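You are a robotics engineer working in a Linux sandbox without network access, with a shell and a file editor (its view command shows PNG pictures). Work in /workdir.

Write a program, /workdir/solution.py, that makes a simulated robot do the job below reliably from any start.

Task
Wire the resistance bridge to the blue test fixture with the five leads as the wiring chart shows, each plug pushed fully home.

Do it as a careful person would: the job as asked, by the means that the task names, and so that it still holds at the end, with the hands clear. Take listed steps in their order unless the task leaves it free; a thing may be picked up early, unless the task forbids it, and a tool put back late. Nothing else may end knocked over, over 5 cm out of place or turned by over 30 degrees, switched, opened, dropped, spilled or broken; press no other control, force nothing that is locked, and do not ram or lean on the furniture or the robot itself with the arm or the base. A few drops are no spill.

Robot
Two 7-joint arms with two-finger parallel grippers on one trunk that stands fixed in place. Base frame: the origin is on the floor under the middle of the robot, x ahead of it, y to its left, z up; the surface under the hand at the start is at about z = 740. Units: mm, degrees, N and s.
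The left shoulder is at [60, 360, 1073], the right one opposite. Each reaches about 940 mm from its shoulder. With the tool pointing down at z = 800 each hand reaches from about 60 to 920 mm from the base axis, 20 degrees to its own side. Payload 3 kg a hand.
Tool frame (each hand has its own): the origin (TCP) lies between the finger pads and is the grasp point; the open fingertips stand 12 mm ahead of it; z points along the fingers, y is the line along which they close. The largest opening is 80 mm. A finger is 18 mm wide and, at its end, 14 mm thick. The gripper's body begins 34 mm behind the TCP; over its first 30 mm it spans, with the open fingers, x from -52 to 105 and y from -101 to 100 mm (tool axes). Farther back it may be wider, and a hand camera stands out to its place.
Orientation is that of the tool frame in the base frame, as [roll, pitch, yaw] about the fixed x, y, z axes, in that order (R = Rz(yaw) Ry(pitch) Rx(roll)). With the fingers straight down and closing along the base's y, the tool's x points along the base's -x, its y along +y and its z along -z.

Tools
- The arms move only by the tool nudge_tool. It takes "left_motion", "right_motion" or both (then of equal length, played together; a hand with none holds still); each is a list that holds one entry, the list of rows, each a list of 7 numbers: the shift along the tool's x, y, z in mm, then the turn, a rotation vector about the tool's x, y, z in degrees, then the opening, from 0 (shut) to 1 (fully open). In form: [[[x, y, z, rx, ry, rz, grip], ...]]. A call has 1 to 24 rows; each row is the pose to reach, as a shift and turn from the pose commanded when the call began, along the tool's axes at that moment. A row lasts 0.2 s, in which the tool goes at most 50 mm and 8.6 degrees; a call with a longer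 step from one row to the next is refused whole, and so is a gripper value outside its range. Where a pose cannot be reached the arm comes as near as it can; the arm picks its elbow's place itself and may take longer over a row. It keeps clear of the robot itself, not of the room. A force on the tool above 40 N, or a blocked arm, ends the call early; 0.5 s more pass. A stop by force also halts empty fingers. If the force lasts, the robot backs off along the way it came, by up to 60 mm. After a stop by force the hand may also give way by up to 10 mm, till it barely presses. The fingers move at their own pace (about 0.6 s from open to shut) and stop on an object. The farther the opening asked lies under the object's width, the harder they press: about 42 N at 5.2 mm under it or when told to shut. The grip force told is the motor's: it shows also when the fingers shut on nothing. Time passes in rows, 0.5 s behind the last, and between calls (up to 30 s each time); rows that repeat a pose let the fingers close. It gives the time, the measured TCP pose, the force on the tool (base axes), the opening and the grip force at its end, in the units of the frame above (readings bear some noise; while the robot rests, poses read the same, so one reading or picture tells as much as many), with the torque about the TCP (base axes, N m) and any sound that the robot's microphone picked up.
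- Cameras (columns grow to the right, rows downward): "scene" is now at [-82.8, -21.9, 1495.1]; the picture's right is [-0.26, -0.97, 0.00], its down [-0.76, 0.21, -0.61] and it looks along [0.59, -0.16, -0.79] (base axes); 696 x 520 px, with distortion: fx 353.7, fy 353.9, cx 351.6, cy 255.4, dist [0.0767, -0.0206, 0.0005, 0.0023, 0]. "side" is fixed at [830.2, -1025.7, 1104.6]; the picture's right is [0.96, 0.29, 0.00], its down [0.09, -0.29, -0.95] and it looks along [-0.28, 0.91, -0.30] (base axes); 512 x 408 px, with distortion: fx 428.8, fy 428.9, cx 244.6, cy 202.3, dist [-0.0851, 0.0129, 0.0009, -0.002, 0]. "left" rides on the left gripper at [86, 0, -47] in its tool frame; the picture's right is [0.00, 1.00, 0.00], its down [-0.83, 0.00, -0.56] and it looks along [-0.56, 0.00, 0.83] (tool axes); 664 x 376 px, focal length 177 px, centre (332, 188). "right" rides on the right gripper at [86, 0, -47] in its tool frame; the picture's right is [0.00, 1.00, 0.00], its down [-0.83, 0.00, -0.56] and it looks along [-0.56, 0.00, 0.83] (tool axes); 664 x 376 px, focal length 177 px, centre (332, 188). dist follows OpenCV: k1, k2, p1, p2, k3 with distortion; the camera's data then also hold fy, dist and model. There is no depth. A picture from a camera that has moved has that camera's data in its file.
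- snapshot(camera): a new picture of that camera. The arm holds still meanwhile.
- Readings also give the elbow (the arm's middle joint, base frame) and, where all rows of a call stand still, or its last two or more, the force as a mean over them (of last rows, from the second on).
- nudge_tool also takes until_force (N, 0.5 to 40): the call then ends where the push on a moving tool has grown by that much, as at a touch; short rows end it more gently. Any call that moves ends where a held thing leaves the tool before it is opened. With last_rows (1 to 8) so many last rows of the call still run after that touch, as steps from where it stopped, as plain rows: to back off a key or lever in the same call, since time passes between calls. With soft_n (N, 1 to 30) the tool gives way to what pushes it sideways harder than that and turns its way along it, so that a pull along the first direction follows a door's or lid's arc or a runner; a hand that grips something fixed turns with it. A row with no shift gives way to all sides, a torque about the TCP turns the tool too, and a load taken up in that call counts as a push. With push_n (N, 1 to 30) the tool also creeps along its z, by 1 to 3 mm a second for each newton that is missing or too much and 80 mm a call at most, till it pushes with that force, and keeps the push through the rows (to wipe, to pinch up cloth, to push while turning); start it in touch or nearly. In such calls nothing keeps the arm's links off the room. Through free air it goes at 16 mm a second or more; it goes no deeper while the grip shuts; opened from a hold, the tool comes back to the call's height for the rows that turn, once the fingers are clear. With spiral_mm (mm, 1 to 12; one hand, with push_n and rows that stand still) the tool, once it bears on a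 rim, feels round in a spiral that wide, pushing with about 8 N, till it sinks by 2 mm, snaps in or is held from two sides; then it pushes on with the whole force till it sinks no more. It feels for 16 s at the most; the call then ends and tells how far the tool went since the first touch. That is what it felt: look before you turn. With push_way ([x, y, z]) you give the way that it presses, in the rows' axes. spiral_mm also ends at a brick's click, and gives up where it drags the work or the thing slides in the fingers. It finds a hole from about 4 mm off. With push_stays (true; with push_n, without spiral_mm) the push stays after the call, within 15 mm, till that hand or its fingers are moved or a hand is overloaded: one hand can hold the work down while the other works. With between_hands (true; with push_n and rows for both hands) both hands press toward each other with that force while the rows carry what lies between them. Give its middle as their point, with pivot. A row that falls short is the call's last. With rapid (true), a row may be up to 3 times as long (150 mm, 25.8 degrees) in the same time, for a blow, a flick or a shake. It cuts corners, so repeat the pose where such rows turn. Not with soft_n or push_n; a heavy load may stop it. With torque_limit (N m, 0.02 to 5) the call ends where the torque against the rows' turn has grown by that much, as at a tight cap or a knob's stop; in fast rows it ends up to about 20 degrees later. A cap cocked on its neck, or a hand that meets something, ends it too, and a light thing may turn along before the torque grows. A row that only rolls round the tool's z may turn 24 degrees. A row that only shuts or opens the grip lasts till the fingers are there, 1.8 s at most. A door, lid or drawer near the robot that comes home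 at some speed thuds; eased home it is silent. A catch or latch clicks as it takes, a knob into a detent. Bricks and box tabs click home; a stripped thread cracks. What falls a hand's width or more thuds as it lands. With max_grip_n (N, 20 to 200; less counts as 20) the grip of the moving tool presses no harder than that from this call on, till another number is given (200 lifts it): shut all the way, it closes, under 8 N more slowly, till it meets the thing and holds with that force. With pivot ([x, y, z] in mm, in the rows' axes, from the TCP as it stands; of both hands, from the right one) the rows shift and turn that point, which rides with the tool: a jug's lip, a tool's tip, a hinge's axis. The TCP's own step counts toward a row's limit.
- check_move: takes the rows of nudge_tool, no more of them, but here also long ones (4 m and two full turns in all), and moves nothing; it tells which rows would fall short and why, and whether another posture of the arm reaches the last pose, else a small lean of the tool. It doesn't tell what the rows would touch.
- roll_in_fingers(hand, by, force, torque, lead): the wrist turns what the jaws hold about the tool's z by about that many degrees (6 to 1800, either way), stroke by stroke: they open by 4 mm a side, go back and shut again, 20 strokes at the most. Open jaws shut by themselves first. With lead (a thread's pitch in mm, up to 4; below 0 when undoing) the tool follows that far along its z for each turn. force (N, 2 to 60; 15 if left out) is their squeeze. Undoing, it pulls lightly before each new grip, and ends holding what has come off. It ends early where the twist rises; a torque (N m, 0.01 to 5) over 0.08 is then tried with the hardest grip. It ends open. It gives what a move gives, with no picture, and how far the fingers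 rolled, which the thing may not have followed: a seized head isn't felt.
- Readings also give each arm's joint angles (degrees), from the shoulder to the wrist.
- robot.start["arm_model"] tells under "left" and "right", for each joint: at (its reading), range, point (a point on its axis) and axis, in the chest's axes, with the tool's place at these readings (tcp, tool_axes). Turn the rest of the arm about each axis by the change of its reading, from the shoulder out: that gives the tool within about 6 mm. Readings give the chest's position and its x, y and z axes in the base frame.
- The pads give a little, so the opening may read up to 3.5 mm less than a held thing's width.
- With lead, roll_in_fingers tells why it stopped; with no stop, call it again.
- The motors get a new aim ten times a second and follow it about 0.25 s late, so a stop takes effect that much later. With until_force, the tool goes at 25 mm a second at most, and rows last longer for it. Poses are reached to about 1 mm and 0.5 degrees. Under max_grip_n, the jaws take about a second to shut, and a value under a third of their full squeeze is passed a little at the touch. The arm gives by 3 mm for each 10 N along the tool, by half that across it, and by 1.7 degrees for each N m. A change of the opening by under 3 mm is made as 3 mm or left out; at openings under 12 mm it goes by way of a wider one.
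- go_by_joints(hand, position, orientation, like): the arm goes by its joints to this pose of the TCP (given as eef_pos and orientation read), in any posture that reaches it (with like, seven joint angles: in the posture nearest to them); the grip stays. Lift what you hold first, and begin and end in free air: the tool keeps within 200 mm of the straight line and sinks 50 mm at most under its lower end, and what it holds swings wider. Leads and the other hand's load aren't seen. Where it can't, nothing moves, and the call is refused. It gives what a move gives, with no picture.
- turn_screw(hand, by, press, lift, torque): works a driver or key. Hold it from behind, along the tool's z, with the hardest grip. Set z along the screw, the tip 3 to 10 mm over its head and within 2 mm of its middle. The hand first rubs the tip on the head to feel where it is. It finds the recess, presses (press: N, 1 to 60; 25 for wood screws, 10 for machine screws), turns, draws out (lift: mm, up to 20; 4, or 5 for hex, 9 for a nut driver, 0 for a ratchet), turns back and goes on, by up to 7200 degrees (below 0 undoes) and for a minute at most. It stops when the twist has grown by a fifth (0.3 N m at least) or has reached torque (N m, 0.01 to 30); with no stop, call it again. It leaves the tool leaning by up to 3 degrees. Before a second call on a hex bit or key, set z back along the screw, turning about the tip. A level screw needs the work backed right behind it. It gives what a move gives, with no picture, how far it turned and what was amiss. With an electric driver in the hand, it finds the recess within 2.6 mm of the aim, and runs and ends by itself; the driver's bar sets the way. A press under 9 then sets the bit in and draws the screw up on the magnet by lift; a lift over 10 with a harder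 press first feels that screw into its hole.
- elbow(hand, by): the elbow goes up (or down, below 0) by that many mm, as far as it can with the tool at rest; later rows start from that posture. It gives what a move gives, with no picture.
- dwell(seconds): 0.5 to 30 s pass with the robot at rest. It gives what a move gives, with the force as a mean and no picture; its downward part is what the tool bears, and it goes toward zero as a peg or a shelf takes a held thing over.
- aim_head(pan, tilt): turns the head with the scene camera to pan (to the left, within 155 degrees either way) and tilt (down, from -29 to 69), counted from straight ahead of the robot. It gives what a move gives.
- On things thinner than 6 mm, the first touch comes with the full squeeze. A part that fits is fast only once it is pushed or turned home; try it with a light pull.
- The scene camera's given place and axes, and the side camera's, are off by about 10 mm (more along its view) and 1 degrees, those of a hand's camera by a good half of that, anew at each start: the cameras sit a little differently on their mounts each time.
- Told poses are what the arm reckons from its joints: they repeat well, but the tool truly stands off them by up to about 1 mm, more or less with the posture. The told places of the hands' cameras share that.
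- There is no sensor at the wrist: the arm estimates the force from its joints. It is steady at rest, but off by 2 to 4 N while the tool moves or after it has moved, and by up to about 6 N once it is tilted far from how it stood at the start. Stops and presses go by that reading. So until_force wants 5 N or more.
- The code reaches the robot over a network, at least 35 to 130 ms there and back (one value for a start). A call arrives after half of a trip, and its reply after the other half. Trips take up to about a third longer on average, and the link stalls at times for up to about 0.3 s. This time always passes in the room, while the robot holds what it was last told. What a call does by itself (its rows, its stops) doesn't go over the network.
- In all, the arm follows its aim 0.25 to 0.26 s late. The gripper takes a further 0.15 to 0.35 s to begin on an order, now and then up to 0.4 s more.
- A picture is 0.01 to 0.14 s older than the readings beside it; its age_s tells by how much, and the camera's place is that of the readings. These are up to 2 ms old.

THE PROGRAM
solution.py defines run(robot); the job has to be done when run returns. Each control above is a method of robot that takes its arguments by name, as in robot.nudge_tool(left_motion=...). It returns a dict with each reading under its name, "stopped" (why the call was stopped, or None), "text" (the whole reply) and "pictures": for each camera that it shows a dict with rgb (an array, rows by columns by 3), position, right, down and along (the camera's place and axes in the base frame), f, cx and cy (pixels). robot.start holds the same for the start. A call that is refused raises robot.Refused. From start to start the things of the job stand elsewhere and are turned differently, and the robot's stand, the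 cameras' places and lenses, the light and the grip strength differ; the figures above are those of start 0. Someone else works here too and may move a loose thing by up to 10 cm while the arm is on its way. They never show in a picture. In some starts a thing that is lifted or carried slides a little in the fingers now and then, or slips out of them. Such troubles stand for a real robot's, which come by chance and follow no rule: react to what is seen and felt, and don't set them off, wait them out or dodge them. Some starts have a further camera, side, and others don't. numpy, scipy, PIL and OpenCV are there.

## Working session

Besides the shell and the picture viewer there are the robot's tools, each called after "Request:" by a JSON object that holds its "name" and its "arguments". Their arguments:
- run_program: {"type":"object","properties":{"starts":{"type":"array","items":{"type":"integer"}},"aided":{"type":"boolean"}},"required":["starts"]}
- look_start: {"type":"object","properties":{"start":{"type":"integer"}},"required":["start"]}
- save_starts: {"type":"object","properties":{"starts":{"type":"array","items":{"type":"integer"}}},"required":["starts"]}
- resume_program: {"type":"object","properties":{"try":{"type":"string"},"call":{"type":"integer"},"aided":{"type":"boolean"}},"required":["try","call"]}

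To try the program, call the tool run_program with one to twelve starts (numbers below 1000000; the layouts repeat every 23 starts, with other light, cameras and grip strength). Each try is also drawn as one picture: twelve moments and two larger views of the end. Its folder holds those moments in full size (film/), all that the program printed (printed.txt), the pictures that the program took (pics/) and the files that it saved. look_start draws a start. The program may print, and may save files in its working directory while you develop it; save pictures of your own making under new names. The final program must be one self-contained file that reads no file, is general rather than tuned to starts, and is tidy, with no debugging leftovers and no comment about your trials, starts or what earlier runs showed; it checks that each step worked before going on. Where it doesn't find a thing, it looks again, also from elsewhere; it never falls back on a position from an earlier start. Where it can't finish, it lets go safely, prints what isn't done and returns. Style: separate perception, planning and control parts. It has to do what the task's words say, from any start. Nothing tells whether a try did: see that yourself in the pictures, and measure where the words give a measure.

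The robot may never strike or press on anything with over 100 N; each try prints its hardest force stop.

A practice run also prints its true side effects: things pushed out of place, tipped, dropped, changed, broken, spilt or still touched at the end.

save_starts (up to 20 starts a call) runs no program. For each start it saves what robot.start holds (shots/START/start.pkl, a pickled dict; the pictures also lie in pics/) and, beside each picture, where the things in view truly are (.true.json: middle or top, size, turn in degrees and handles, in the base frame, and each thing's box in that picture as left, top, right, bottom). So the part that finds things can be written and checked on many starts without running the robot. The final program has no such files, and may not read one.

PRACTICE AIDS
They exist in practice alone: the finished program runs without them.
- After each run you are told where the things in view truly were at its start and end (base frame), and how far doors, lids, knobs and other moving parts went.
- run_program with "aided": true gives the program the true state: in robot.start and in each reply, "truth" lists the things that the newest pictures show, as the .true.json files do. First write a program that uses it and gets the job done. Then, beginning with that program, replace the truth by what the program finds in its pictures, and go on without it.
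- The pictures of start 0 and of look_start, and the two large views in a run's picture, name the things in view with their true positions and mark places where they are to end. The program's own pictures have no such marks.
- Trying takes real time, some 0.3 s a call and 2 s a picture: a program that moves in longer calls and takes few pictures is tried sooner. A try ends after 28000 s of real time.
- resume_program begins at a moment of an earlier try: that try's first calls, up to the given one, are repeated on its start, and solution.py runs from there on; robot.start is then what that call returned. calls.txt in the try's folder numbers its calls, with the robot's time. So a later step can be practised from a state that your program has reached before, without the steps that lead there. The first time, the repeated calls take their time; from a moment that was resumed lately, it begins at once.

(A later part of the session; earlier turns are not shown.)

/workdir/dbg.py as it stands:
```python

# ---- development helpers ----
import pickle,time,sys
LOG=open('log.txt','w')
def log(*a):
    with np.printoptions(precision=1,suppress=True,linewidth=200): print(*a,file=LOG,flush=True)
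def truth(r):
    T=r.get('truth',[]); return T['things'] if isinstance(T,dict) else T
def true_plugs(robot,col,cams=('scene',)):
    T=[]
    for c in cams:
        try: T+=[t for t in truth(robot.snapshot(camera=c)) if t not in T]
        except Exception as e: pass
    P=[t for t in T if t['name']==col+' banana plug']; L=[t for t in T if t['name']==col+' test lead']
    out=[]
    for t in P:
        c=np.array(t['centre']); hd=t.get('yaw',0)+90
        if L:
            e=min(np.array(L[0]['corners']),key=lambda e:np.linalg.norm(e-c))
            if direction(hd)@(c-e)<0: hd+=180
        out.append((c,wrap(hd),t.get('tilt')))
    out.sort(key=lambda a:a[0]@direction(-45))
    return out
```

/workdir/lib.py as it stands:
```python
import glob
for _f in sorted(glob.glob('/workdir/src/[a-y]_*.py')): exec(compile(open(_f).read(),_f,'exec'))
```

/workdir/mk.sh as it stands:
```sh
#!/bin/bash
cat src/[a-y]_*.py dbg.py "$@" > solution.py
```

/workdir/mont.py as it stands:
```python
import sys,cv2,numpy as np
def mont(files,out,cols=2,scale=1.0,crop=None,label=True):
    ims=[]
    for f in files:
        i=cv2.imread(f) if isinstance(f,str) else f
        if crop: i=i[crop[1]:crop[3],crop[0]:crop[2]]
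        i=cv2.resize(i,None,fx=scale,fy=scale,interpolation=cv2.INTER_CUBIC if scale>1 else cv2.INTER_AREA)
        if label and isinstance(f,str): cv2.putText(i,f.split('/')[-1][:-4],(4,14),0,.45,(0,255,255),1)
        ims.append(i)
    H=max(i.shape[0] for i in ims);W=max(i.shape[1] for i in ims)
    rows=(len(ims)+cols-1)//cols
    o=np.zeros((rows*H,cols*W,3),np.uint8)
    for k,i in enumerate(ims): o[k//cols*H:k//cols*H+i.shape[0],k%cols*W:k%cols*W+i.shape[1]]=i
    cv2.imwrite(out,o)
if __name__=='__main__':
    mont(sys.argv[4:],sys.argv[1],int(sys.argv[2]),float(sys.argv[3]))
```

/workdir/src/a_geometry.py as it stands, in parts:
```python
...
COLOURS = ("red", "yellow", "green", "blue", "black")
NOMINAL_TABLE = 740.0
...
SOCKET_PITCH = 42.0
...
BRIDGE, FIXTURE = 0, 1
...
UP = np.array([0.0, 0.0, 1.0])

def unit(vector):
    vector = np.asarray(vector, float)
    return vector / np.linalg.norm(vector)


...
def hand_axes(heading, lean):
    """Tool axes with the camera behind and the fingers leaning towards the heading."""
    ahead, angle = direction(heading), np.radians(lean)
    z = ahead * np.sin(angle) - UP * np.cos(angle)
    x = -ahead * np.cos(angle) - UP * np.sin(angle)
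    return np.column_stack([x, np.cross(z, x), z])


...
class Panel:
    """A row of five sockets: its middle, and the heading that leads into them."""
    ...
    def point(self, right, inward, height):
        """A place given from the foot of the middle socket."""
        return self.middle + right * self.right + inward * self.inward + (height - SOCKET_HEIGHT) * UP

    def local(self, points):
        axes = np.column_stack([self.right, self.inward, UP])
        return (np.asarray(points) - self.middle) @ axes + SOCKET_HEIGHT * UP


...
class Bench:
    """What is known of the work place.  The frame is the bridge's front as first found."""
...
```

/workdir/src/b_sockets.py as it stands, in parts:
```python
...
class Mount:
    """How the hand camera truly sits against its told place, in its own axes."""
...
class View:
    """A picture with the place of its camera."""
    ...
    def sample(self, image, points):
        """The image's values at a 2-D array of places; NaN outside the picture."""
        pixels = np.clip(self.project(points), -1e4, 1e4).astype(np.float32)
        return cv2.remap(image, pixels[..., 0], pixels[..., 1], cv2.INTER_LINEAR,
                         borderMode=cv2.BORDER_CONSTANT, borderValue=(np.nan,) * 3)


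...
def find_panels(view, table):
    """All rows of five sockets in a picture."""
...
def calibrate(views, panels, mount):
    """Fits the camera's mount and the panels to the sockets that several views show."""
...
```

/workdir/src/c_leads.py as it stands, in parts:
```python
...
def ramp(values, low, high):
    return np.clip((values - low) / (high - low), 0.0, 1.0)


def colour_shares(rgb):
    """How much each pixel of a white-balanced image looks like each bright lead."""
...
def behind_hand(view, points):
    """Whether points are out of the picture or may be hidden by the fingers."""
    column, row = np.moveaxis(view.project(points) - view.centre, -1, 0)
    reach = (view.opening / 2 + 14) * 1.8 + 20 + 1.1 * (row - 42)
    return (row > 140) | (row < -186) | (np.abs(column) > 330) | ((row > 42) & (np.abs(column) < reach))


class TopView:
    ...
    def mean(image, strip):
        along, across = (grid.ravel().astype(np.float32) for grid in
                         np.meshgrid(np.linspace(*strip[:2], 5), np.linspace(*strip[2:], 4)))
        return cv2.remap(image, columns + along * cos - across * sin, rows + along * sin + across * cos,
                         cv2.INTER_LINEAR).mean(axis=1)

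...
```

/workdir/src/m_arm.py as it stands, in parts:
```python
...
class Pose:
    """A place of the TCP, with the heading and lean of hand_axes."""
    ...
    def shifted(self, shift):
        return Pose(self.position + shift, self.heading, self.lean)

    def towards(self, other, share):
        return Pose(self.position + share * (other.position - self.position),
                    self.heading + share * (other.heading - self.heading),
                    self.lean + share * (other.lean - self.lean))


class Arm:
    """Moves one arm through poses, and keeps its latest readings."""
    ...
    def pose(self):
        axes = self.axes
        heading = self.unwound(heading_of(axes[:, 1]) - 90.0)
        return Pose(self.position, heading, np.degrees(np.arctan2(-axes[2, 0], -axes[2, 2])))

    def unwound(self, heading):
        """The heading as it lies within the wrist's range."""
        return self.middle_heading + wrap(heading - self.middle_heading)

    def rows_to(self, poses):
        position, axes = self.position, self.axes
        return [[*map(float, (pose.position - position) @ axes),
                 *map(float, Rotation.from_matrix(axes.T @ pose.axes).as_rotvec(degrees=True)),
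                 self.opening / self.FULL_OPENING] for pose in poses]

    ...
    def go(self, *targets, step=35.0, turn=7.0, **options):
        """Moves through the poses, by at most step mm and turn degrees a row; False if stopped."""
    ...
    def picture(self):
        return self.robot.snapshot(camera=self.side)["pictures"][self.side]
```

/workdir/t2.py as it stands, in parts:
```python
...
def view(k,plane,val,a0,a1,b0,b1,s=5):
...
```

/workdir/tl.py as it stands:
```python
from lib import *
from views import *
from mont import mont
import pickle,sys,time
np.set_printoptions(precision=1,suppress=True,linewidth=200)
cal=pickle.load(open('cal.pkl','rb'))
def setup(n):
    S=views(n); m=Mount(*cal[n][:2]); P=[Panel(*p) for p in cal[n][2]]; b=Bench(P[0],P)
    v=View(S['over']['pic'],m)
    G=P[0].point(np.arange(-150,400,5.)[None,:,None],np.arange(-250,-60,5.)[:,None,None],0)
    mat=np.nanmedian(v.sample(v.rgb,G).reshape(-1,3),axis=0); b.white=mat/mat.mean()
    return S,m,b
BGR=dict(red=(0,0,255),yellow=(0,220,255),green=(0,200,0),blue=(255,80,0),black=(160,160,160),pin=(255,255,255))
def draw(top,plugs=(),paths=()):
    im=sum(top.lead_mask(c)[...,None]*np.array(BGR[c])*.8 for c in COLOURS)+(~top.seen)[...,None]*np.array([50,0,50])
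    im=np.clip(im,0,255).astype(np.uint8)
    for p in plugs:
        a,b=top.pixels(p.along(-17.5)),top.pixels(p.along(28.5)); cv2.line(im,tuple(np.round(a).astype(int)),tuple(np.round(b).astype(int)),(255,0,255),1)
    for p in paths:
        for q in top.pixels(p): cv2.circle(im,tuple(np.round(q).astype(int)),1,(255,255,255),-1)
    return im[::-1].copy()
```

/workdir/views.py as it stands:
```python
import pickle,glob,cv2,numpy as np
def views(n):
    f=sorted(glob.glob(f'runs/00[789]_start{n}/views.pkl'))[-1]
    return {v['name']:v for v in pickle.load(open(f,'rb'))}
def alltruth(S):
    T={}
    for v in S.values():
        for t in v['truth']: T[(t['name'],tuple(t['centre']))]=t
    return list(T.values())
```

```bash
cd /workdir && cat > src/d_print.py <<'EOF'

# =============================================================================
# Perception: the print on the panels, and the wiring chart
# =============================================================================

def blur_within(image, mask, sigma):
    weight = cv2.GaussianBlur(mask.astype(np.float32), (0, 0), sigma)
    return cv2.GaussianBlur(np.where(mask, image, 0).astype(np.float32), (0, 0), sigma) / (weight + 1e-4)


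def ink_of(grey, size):
    """How much darker than the paper around it each pixel is."""
    grey = cv2.GaussianBlur(np.nan_to_num(grey), (0, 0), 1.0) + 1.0
    return 1.0 - grey / cv2.morphologyEx(grey, cv2.MORPH_CLOSE, np.ones((size, size), np.uint8))


def lettering(ink):
    """The word in a patch of ink, brought to a standard size for comparison."""
    weights = ramp(ink, 0.35 * ink.max(), 0.6 * ink.max() + 1e-6) + 1e-9
    grids = []
    for axis, count in ((1, 20), (0, 48)):
        profile = weights.sum(axis=axis)
        first, last = np.interp([0.02, 0.98], np.cumsum(profile) / profile.sum(), np.arange(len(profile)) + 0.5)
        margin = (last - first) / count * 3
        grids.append(np.linspace(first - margin, last + margin, count))
    word = cv2.GaussianBlur(ndimage.map_coordinates(ink, np.meshgrid(*grids, indexing="ij"), order=1), (0, 0), 0.8)
    return (word - word.mean()).ravel() / (word.std() * np.sqrt(word.size) + 1e-6)


class Face:
    """The print on a panel: the sockets' labels, and a pattern to find the panel again by."""

    HALF_WIDTH = 108.0

    def __init__(self, view, panel, label_heights):
        self.pattern = self.strip(view, panel, 0.0)
        rights, heights = np.arange(-20.5, 20.6, 0.25), np.arange(*label_heights[::-1], -0.25)
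        self.labels = [lettering(ink_of(view.sample(view.grey, panel.point(
            (index - 2) * SOCKET_PITCH + rights[None, :, None], 0.0, heights[:, None, None])), 31))
            for index in range(5)]

    def strip(self, view, panel, margin):
        """The fine detail of a panel's print, seen square on at 1 mm a pixel."""
        rights = np.arange(-self.HALF_WIDTH - margin, self.HALF_WIDTH + margin + 0.5)
        places = panel.point(rights[None, :, None], 0.0, np.arange(27.0, 67.0)[:, None, None])
        rgb = np.nan_to_num(view.sample(view.rgb, places)) + 1.0
        plain = ~behind_hand(view, places) & (rgb.min(axis=-1) > 0.55 * rgb.max(axis=-1))
        grey = rgb.mean(axis=-1)
        detail = blur_within(grey, plain, 1.0) / (blur_within(grey, plain, 5.0) + 1.0) - 1.0
        return np.where(plain, np.clip(detail, -0.3, 0.3), 0.0).astype(np.float32)

    def match(self, view, panel, margin):
        """The panel shifted along its row to where the pattern fits best, after the score."""
        strip = self.strip(view, panel, margin)
        energy = np.convolve((strip ** 2).sum(axis=0), np.ones(self.pattern.shape[1]), "valid")
        own = (self.pattern ** 2).sum()
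        scores = cv2.matchTemplate(strip, self.pattern, cv2.TM_CCORR)[0] / np.sqrt((energy + 0.1 * own) * own)
        peak = int(np.argmax(scores[1:-1])) + 1
        before, top, after = scores[peak - 1:peak + 2]
        shift = peak - margin + np.clip((before - after) / (2 * (before - 2 * top + after) - 1e-9), -1, 1)
        return float(top), Panel(panel.middle + shift * panel.right, panel.heading)

    def locate(self, view, panel, reach):
        """The score and pose of the best match within about that many mm of the panel's known pose."""
        step, count, margin = min(reach / 2, 7.0), max(2, int(reach / 7)), reach
        while step > 0.5:
            trials = [Panel(panel.middle + depth * step * panel.inward, panel.heading + twist * step * 0.7)
                      for depth in range(-count, count + 1) for twist in range(-min(count, 6), min(count, 6) + 1)]
            score, panel = max((self.match(view, trial, margin) for trial in trials), key=lambda pair: pair[0])
            step, count, margin = step / 2, 1, 8
        return score, panel


def chart_bars(rgb, colour):
    """The two ends of each bar of this colour on light paper, as pixels of an upright picture."""
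    count, labels, stats, _ = cv2.connectedComponentsWithStats((colour_shares(rgb)[colour] > 0.3).astype(np.uint8))
    paper, bars = rgb.min(axis=-1), []
    for label in range(1, count):
        left, top, width, height, _ = stats[label]
        around = paper[max(top - 4, 0):top + height + 4, left:left + width]
        if 30 < width < 220 and width > 2.5 * height and np.median(around) > np.median(paper):
            rows, columns = np.nonzero(labels == label)
            line = np.polyfit(columns, rows, 1)
            ends = np.array([left - 0.5, left + width - 0.5])
            bars.append(np.column_stack([ends, np.polyval(line, ends)]))
    return bars


def chart_frame(rgb):
    """The chart's colours from the top down, and the map from (share of a bar, row) to pixels."""
    bright, fits = COLOURS[:4], []
    for bars in itertools.product(*(chart_bars(rgb, colour) for colour in bright)):
        order = np.argsort([bar[:, 1].mean() for bar in bars])
        pixels = np.concatenate([bars[k] for k in order])
        for black in range(5):
            places = np.array([[end, row] for row in range(5) if row != black for end in (0, 1)], float)
            frame = cv2.findHomography(places, pixels)[0]
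            if frame is None:
                continue
            error = np.abs(cv2.perspectiveTransform(places[None], frame)[0] - pixels).max()
            column, row = cv2.perspectiveTransform(np.array([[[0.1, black], [0.9, black]]]), frame)[0].T
            shade = ndimage.map_coordinates(rgb.max(axis=-1), [row, column], order=1, cval=255).max()
            names = [bright[k] for k in order]
            if error < 2.5:
                fits.append((shade + 20 * error, names[:black] + ["black"] + names[black:], frame))
    return min(fits, key=lambda fit: fit[0])[1:] if fits else (None, None)


def read_chart(view, bench, faces):
    """For each colour its socket on the bridge and on the fixture; None if that isn't plain."""
    upright = cv2.GaussianBlur(view.rgb[::-1, ::-1] / bench.white.astype(np.float32), (0, 0), 0.6)
    colours, frame = chart_frame(upright)
    if colours is None:
        return None
    sockets = []
    for face, shares in zip(faces, (np.linspace(-0.85, -0.03, 200), np.linspace(1.06, 1.44, 110))):
        words = []
        for row in range(5):
            places = np.stack(np.meshgrid(shares, np.linspace(row - 0.48, row + 0.48, 60)), axis=-1)
            pixels = cv2.perspectiveTransform(places, frame).astype(np.float32)
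            words.append(lettering(ink_of(cv2.remap(upright.mean(axis=-1), pixels, None, cv2.INTER_CUBIC), 51)))
        likeness = np.array(words) @ np.array(face.labels).T
        ranked = sorted(itertools.permutations(range(5)), key=lambda order: -likeness[range(5), order].sum())
        best, second = likeness[range(5), ranked[0]], likeness[range(5), ranked[1]]
        read_chart.debug = getattr(read_chart, 'debug', []) + [(best.min(), best.sum() - second.sum(), words)]
        if best.min() < 0.5 or best.sum() - second.sum() < 0.03:
            return None
        sockets.append(ranked[0])
    return dict(zip(colours, zip(*sockets)))
EOF
cat > t16.py <<'EOF'
from tl import *
ims=[]
for n in range(23):
  S,m,b=setup(n); t0=time.time()
  F=[Face(View(S['c2']['pic'],m),b.panels[0],(49.5,64)),Face(View(S['c6']['pic'],m),b.panels[1],(49,66))]
  read_chart.debug=[]
  r=read_chart(View(S['chart']['pic'],m),b,F)
  print(n,r and ' '.join(f'{k[:3]}{a}{c}' for k,(a,c) in r.items()),[(round(float(a),2),round(float(c),2)) for a,c,_ in read_chart.debug],'%.1f'%(time.time()-t0))
  if n in(0,2,3,5,11,14):
    W=[f.labels for f in F]+[d[2] for d in read_chart.debug]
    ims.append(cv2.cvtColor(np.clip(128-np.hstack([np.vstack([w.reshape(20,48) for w in ws]) for ws in W])*1600,0,255).astype(np.uint8),cv2.COLOR_GRAY2BGR))
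    if n in(0,5):
      for k,p in zip(('c2','c6'),b.panels):
        v=View(S[k]['pic'],m); ims.append(cv2.cvtColor(np.nan_to_num(v.sample(v.rgb,p.point(np.arange(-115,115,1.15)[None,:,None],0,np.arange(100,0,-1.)[:,None,None]))).astype(np.uint8),cv2.COLOR_RGB2BGR))
mont(ims,'v/a.png',4,2)
EOF
python3 t16.py
```

```text
0 None [(0.31, 0.07)] 0.2
1 None [] 0.1
2 None [] 0.1
3 None [(0.24, 0.03)] 0.2
4 None [] 0.2
5 None [] 0.1
6 None [(0.33, 0.04)] 0.2
7 None [] 0.1
8 None [] 0.1
9 None [] 0.1
10 None [] 0.1
11 None [] 0.1
12 None [] 0.1
13 None [(0.35, 0.01)] 0.2
14 None [] 0.1
15 None [] 0.1
16 None [(0.28, 0.06)] 0.2
17 None [] 0.1
18 None [(0.29, 0.1)] 0.2
19 None [] 0.1
20 None [] 0.1
21 None [] 0.1
22 None [] 0.1
```

View /workdir/v/a.png

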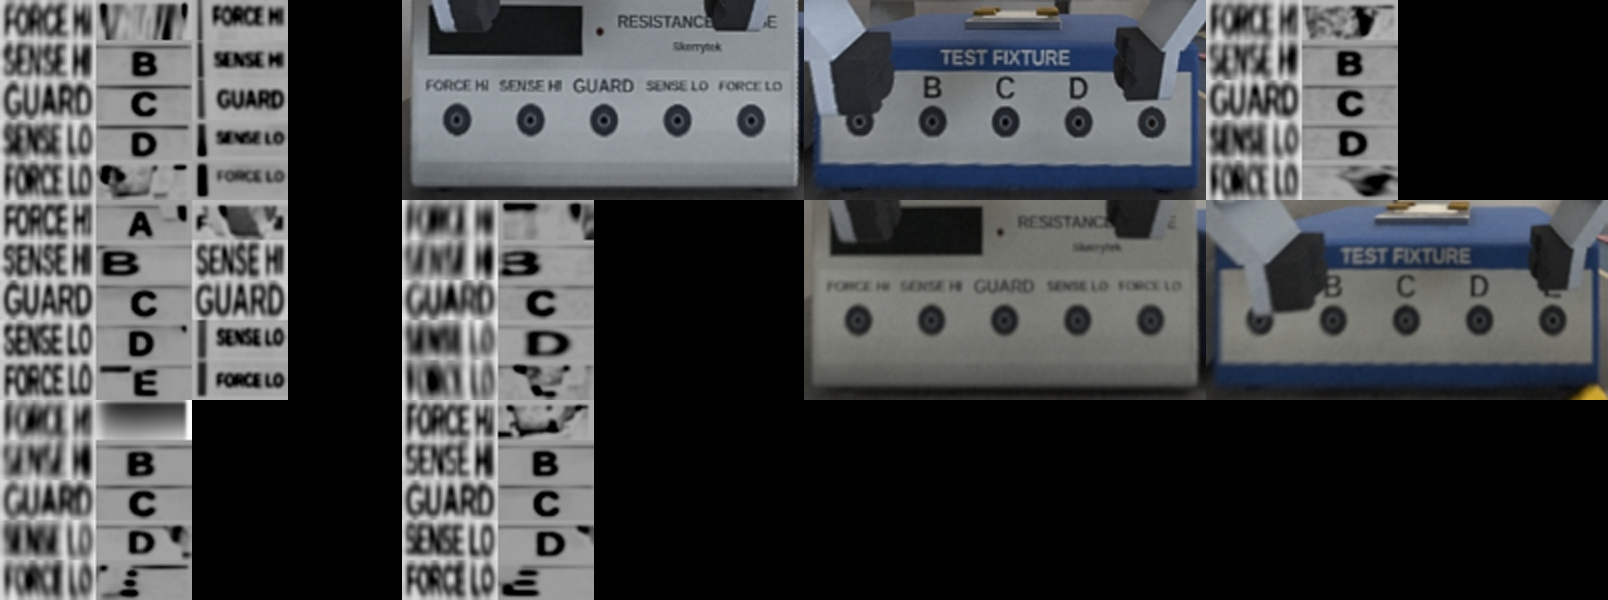

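```bash
cd /workdir && ls runs/010_start1/pics | head -5; cat runs/010_start1/pics/*right.json | head -c 600; echo; head -5 runs/010_start1/calls.txt | cut -c1-200; df -h . | tail -1
cat > src/n_scout.py <<'EOF'

# =============================================================================
# Control: looking
# =============================================================================

CAMERA = np.array([86.0, 0.0, -47.0])
SEARCH_POSES = [Pose(np.array([x, y, NOMINAL_TABLE + 250.0]), heading, 20.0) for x, y, heading in (
    (450, -150, 20), (450, 0, 20), (400, -300, 45), (450, -150, -20), (400, 150, -10), (450, 100, 55))]
LABEL_HEIGHTS = ((49.5, 62.0), (49.0, 64.0))


class Scout:
    """Takes the hand's camera round the bench and keeps what is known of it up to date."""

    def __init__(self, arm):
        self.arm, self.mount = arm, Mount()
        self.bench, self.faces = None, []

    def view(self):
        return View(self.arm.picture(), self.mount, self.arm.opening)

    def look(self, frame, place, turn, lean):
        """A picture with the camera at a place in a panel's frame."""
        heading = self.arm.unwound(frame.heading + turn)
        self.arm.go(Pose(frame.point(*place) - hand_axes(heading, lean) @ CAMERA, heading, lean))
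        return self.view()

    def look_down(self, right, inward):
        """A picture of the table around a place in the bench's frame."""
        return self.look(self.bench.frame, (right + 25, inward, 185), 90, -10)

    def search(self):
        """Looks about till one picture shows both rows of sockets; gives the bridge's first."""
        for pose in SEARCH_POSES:
            self.arm.go(pose)
            for row in find_panels(self.view(), NOMINAL_TABLE):
                for right in (0, 130, -130):
                    view = self.look(row, (right, -200, 170), 0, 15)
                    panels = find_panels(view, NOMINAL_TABLE)
                    if len(panels) == 2:
                        return view, sorted(panels, key=lambda panel: blueness(view, panel))
        raise Unfinished("the bridge and the fixture weren't found")

    def survey(self):
        """Measures the camera's mount and both panels."""
        first, panels = self.search()
        between = Panel((panels[0].middle + panels[1].middle) / 2, panels[BRIDGE].heading)
        views = [first, self.look(between, (10, -170, 150), -40, 10), self.look(between, (0, -130, 190), 0, -20),
                 self.look(between, (0, -160, 150), 45, 10)]
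        fronts = [self.look(panel, (0, -140, 118), 0, 30) for panel in panels]
        for _ in range(3):
            self.mount, panels, misses = calibrate(views + fronts, panels, self.mount)
        if len(misses) < 20 or np.median(np.abs(misses)) > 0.8:
            raise Unfinished("the sockets couldn't be measured")
        self.bench = Bench(panels[BRIDGE], panels, mat_colour(views[2], between))
        self.faces = [Face(*seen) for seen in zip(fronts, panels, LABEL_HEIGHTS)]

    def chart(self):
        """Reads the wiring chart, from further places if need be."""
        for place in ((130, -40, 380), (70, -60, 400), (190, -60, 400), (130, -120, 330)):
            wiring = read_chart(self.look(self.bench.frame, place, 0, 36), self.bench, self.faces)
            if wiring:
                return wiring
        raise Unfinished("the wiring chart couldn't be read")
EOF
cat >> src/b_sockets.py <<'EOF'


def median_colour(view, places):
    return np.nanmedian(view.sample(view.rgb, places).reshape(-1, 3), axis=0)


def blueness(view, panel):
    """How blue the case is above a row of sockets."""
    red, _, blue = median_colour(view, panel.point(np.arange(-100.0, 100.0)[None, :, None], 10.0, 78.0))
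    return (blue - red) / (blue + red)


def mat_colour(view, frame):
    """The light's tint, from the grey mat in front of the panels."""
    colour = median_colour(view, frame.point(np.arange(-250.0, 250.0, 5.0)[None, :, None],
                                             np.arange(-200.0, -60.0, 5.0)[:, None, None], 0.0))
    return colour / colour.mean()
EOF
python3 - <<'EOF'
s=open('/workdir/src/a_geometry.py').read()
s=s.replace('''def unit(vector):''','''class Unfinished(Exception):
    """The job can't be carried on."""


def unit(vector):''')
open('/workdir/src/a_geometry.py','w').write(s)
EOF
cat >> dbg.py <<'EOF'
PICS=[]
def _picture(self):
    r=self.robot.snapshot(camera=self.side); p=r['pictures'][self.side]
    PICS.append(dict(truth=truth(r),opening=self.opening,t=self.reply['time_s'],by=[sys._getframe(k).f_code.co_name for k in (2,3)],pic={k:(cv2.imencode('.png',v)[1] if k=='rgb' else v) for k,v in p.items()}))
    with open('pics.pkl','ab') as f: pickle.dump(PICS[-1],f)
    return p
Arm.picture=_picture
EOF
cat > e7.py <<'EOF'
def run(robot):
    L=Arm(robot,'left'); A=Arm(robot,'right')
    L.middle_heading=0; log(L.go(Pose(np.array([180,650,1100.]),0,0)),L.position)
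    A.opening=24; S=Scout(A); S.survey(); B=S.bench.frame
    log('mount',S.mount.turn,S.mount.shift,[(p.middle,p.heading) for p in S.bench.panels],len(PICS),A.reply['time_s'])
    pickle.dump((S.mount.turn,S.mount.shift,[(p.middle,p.heading) for p in S.bench.panels],S.bench.white,len(PICS)),open('cal.pkl','wb'))
    for place in ((130, -40, 380), (130, -120, 330)): S.look(B,place,0,36); log(B.local(A.position))
    for u in (440,250,60,-130): S.look_down(u,-110); log(B.local(A.position),A.pose.heading,A.pose.lean,A.reply['stopped'])
    for u,v in ((-120,-40),(430,-30)): S.look_down(u,v); log(B.local(A.position),A.pose.heading,A.pose.lean,A.reply['stopped'])
    for u,hd,l in ((400,135,10),(400,135,25),(400,135,40),(450,135,10),(450,135,25),(450,-45,26),(480,-45,26)):
        P=Pose(B.point(u,-50,15),hd,l); p0=A.pose
        r=robot.check_move(right_motion=[A.rows_to([p0.towards(P.shifted(100*UP),s) for s in (.25,.5,.75,1)]+[P])]); log(u,hd,l,r['text'][:300])
    log([k for k in r])
    log(A.reply['time_s'])
EOF
./mk.sh e7.py; python3 -c "import solution"; rm -f log.txt
```

```text
000_left.json
000_left.png
000_right.json
000_right.png
000_scene.json
{"position": [363.3, -279.3, 1122.5], "right": [-0.0002, 1.0, -0.0003], "down": [0.826, 0.0003, 0.5636], "along": [0.5636, -0.0001, -0.8261], "f": 177.2, "cx": 332.0, "cy": 188.0, "age_s": 0.042}{"position": [598.7, -183.7, 911.6], "right": [-0.7075, 0.7067, -0.0028], "down": [0.5079, 0.5114, 0.6932], "along": [0.4913, 0.489, -0.7208], "f": 177.2, "cx": 332.0, "cy": 188.0, "age_s": 0.047}{"position": [604.2, -190.6, 879.9], "right": [-0.0879, 0.9961, 0.0057], "down": [0.7099, 0.0586, 0.7019], "along": [0.6988, 0.0657, -0.7123], "f": 177.2, "cx": 332.0, "cy": 188.0, "age_s": 0.017}{"position": 
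1 2.9 s nudge_tool
2 5.5 s nudge_tool
3 5.5 s snapshot
4 7.3 s nudge_tool
5 7.3 s snapshot
/dev/vda        252G  2.3G   79G   3% /
```

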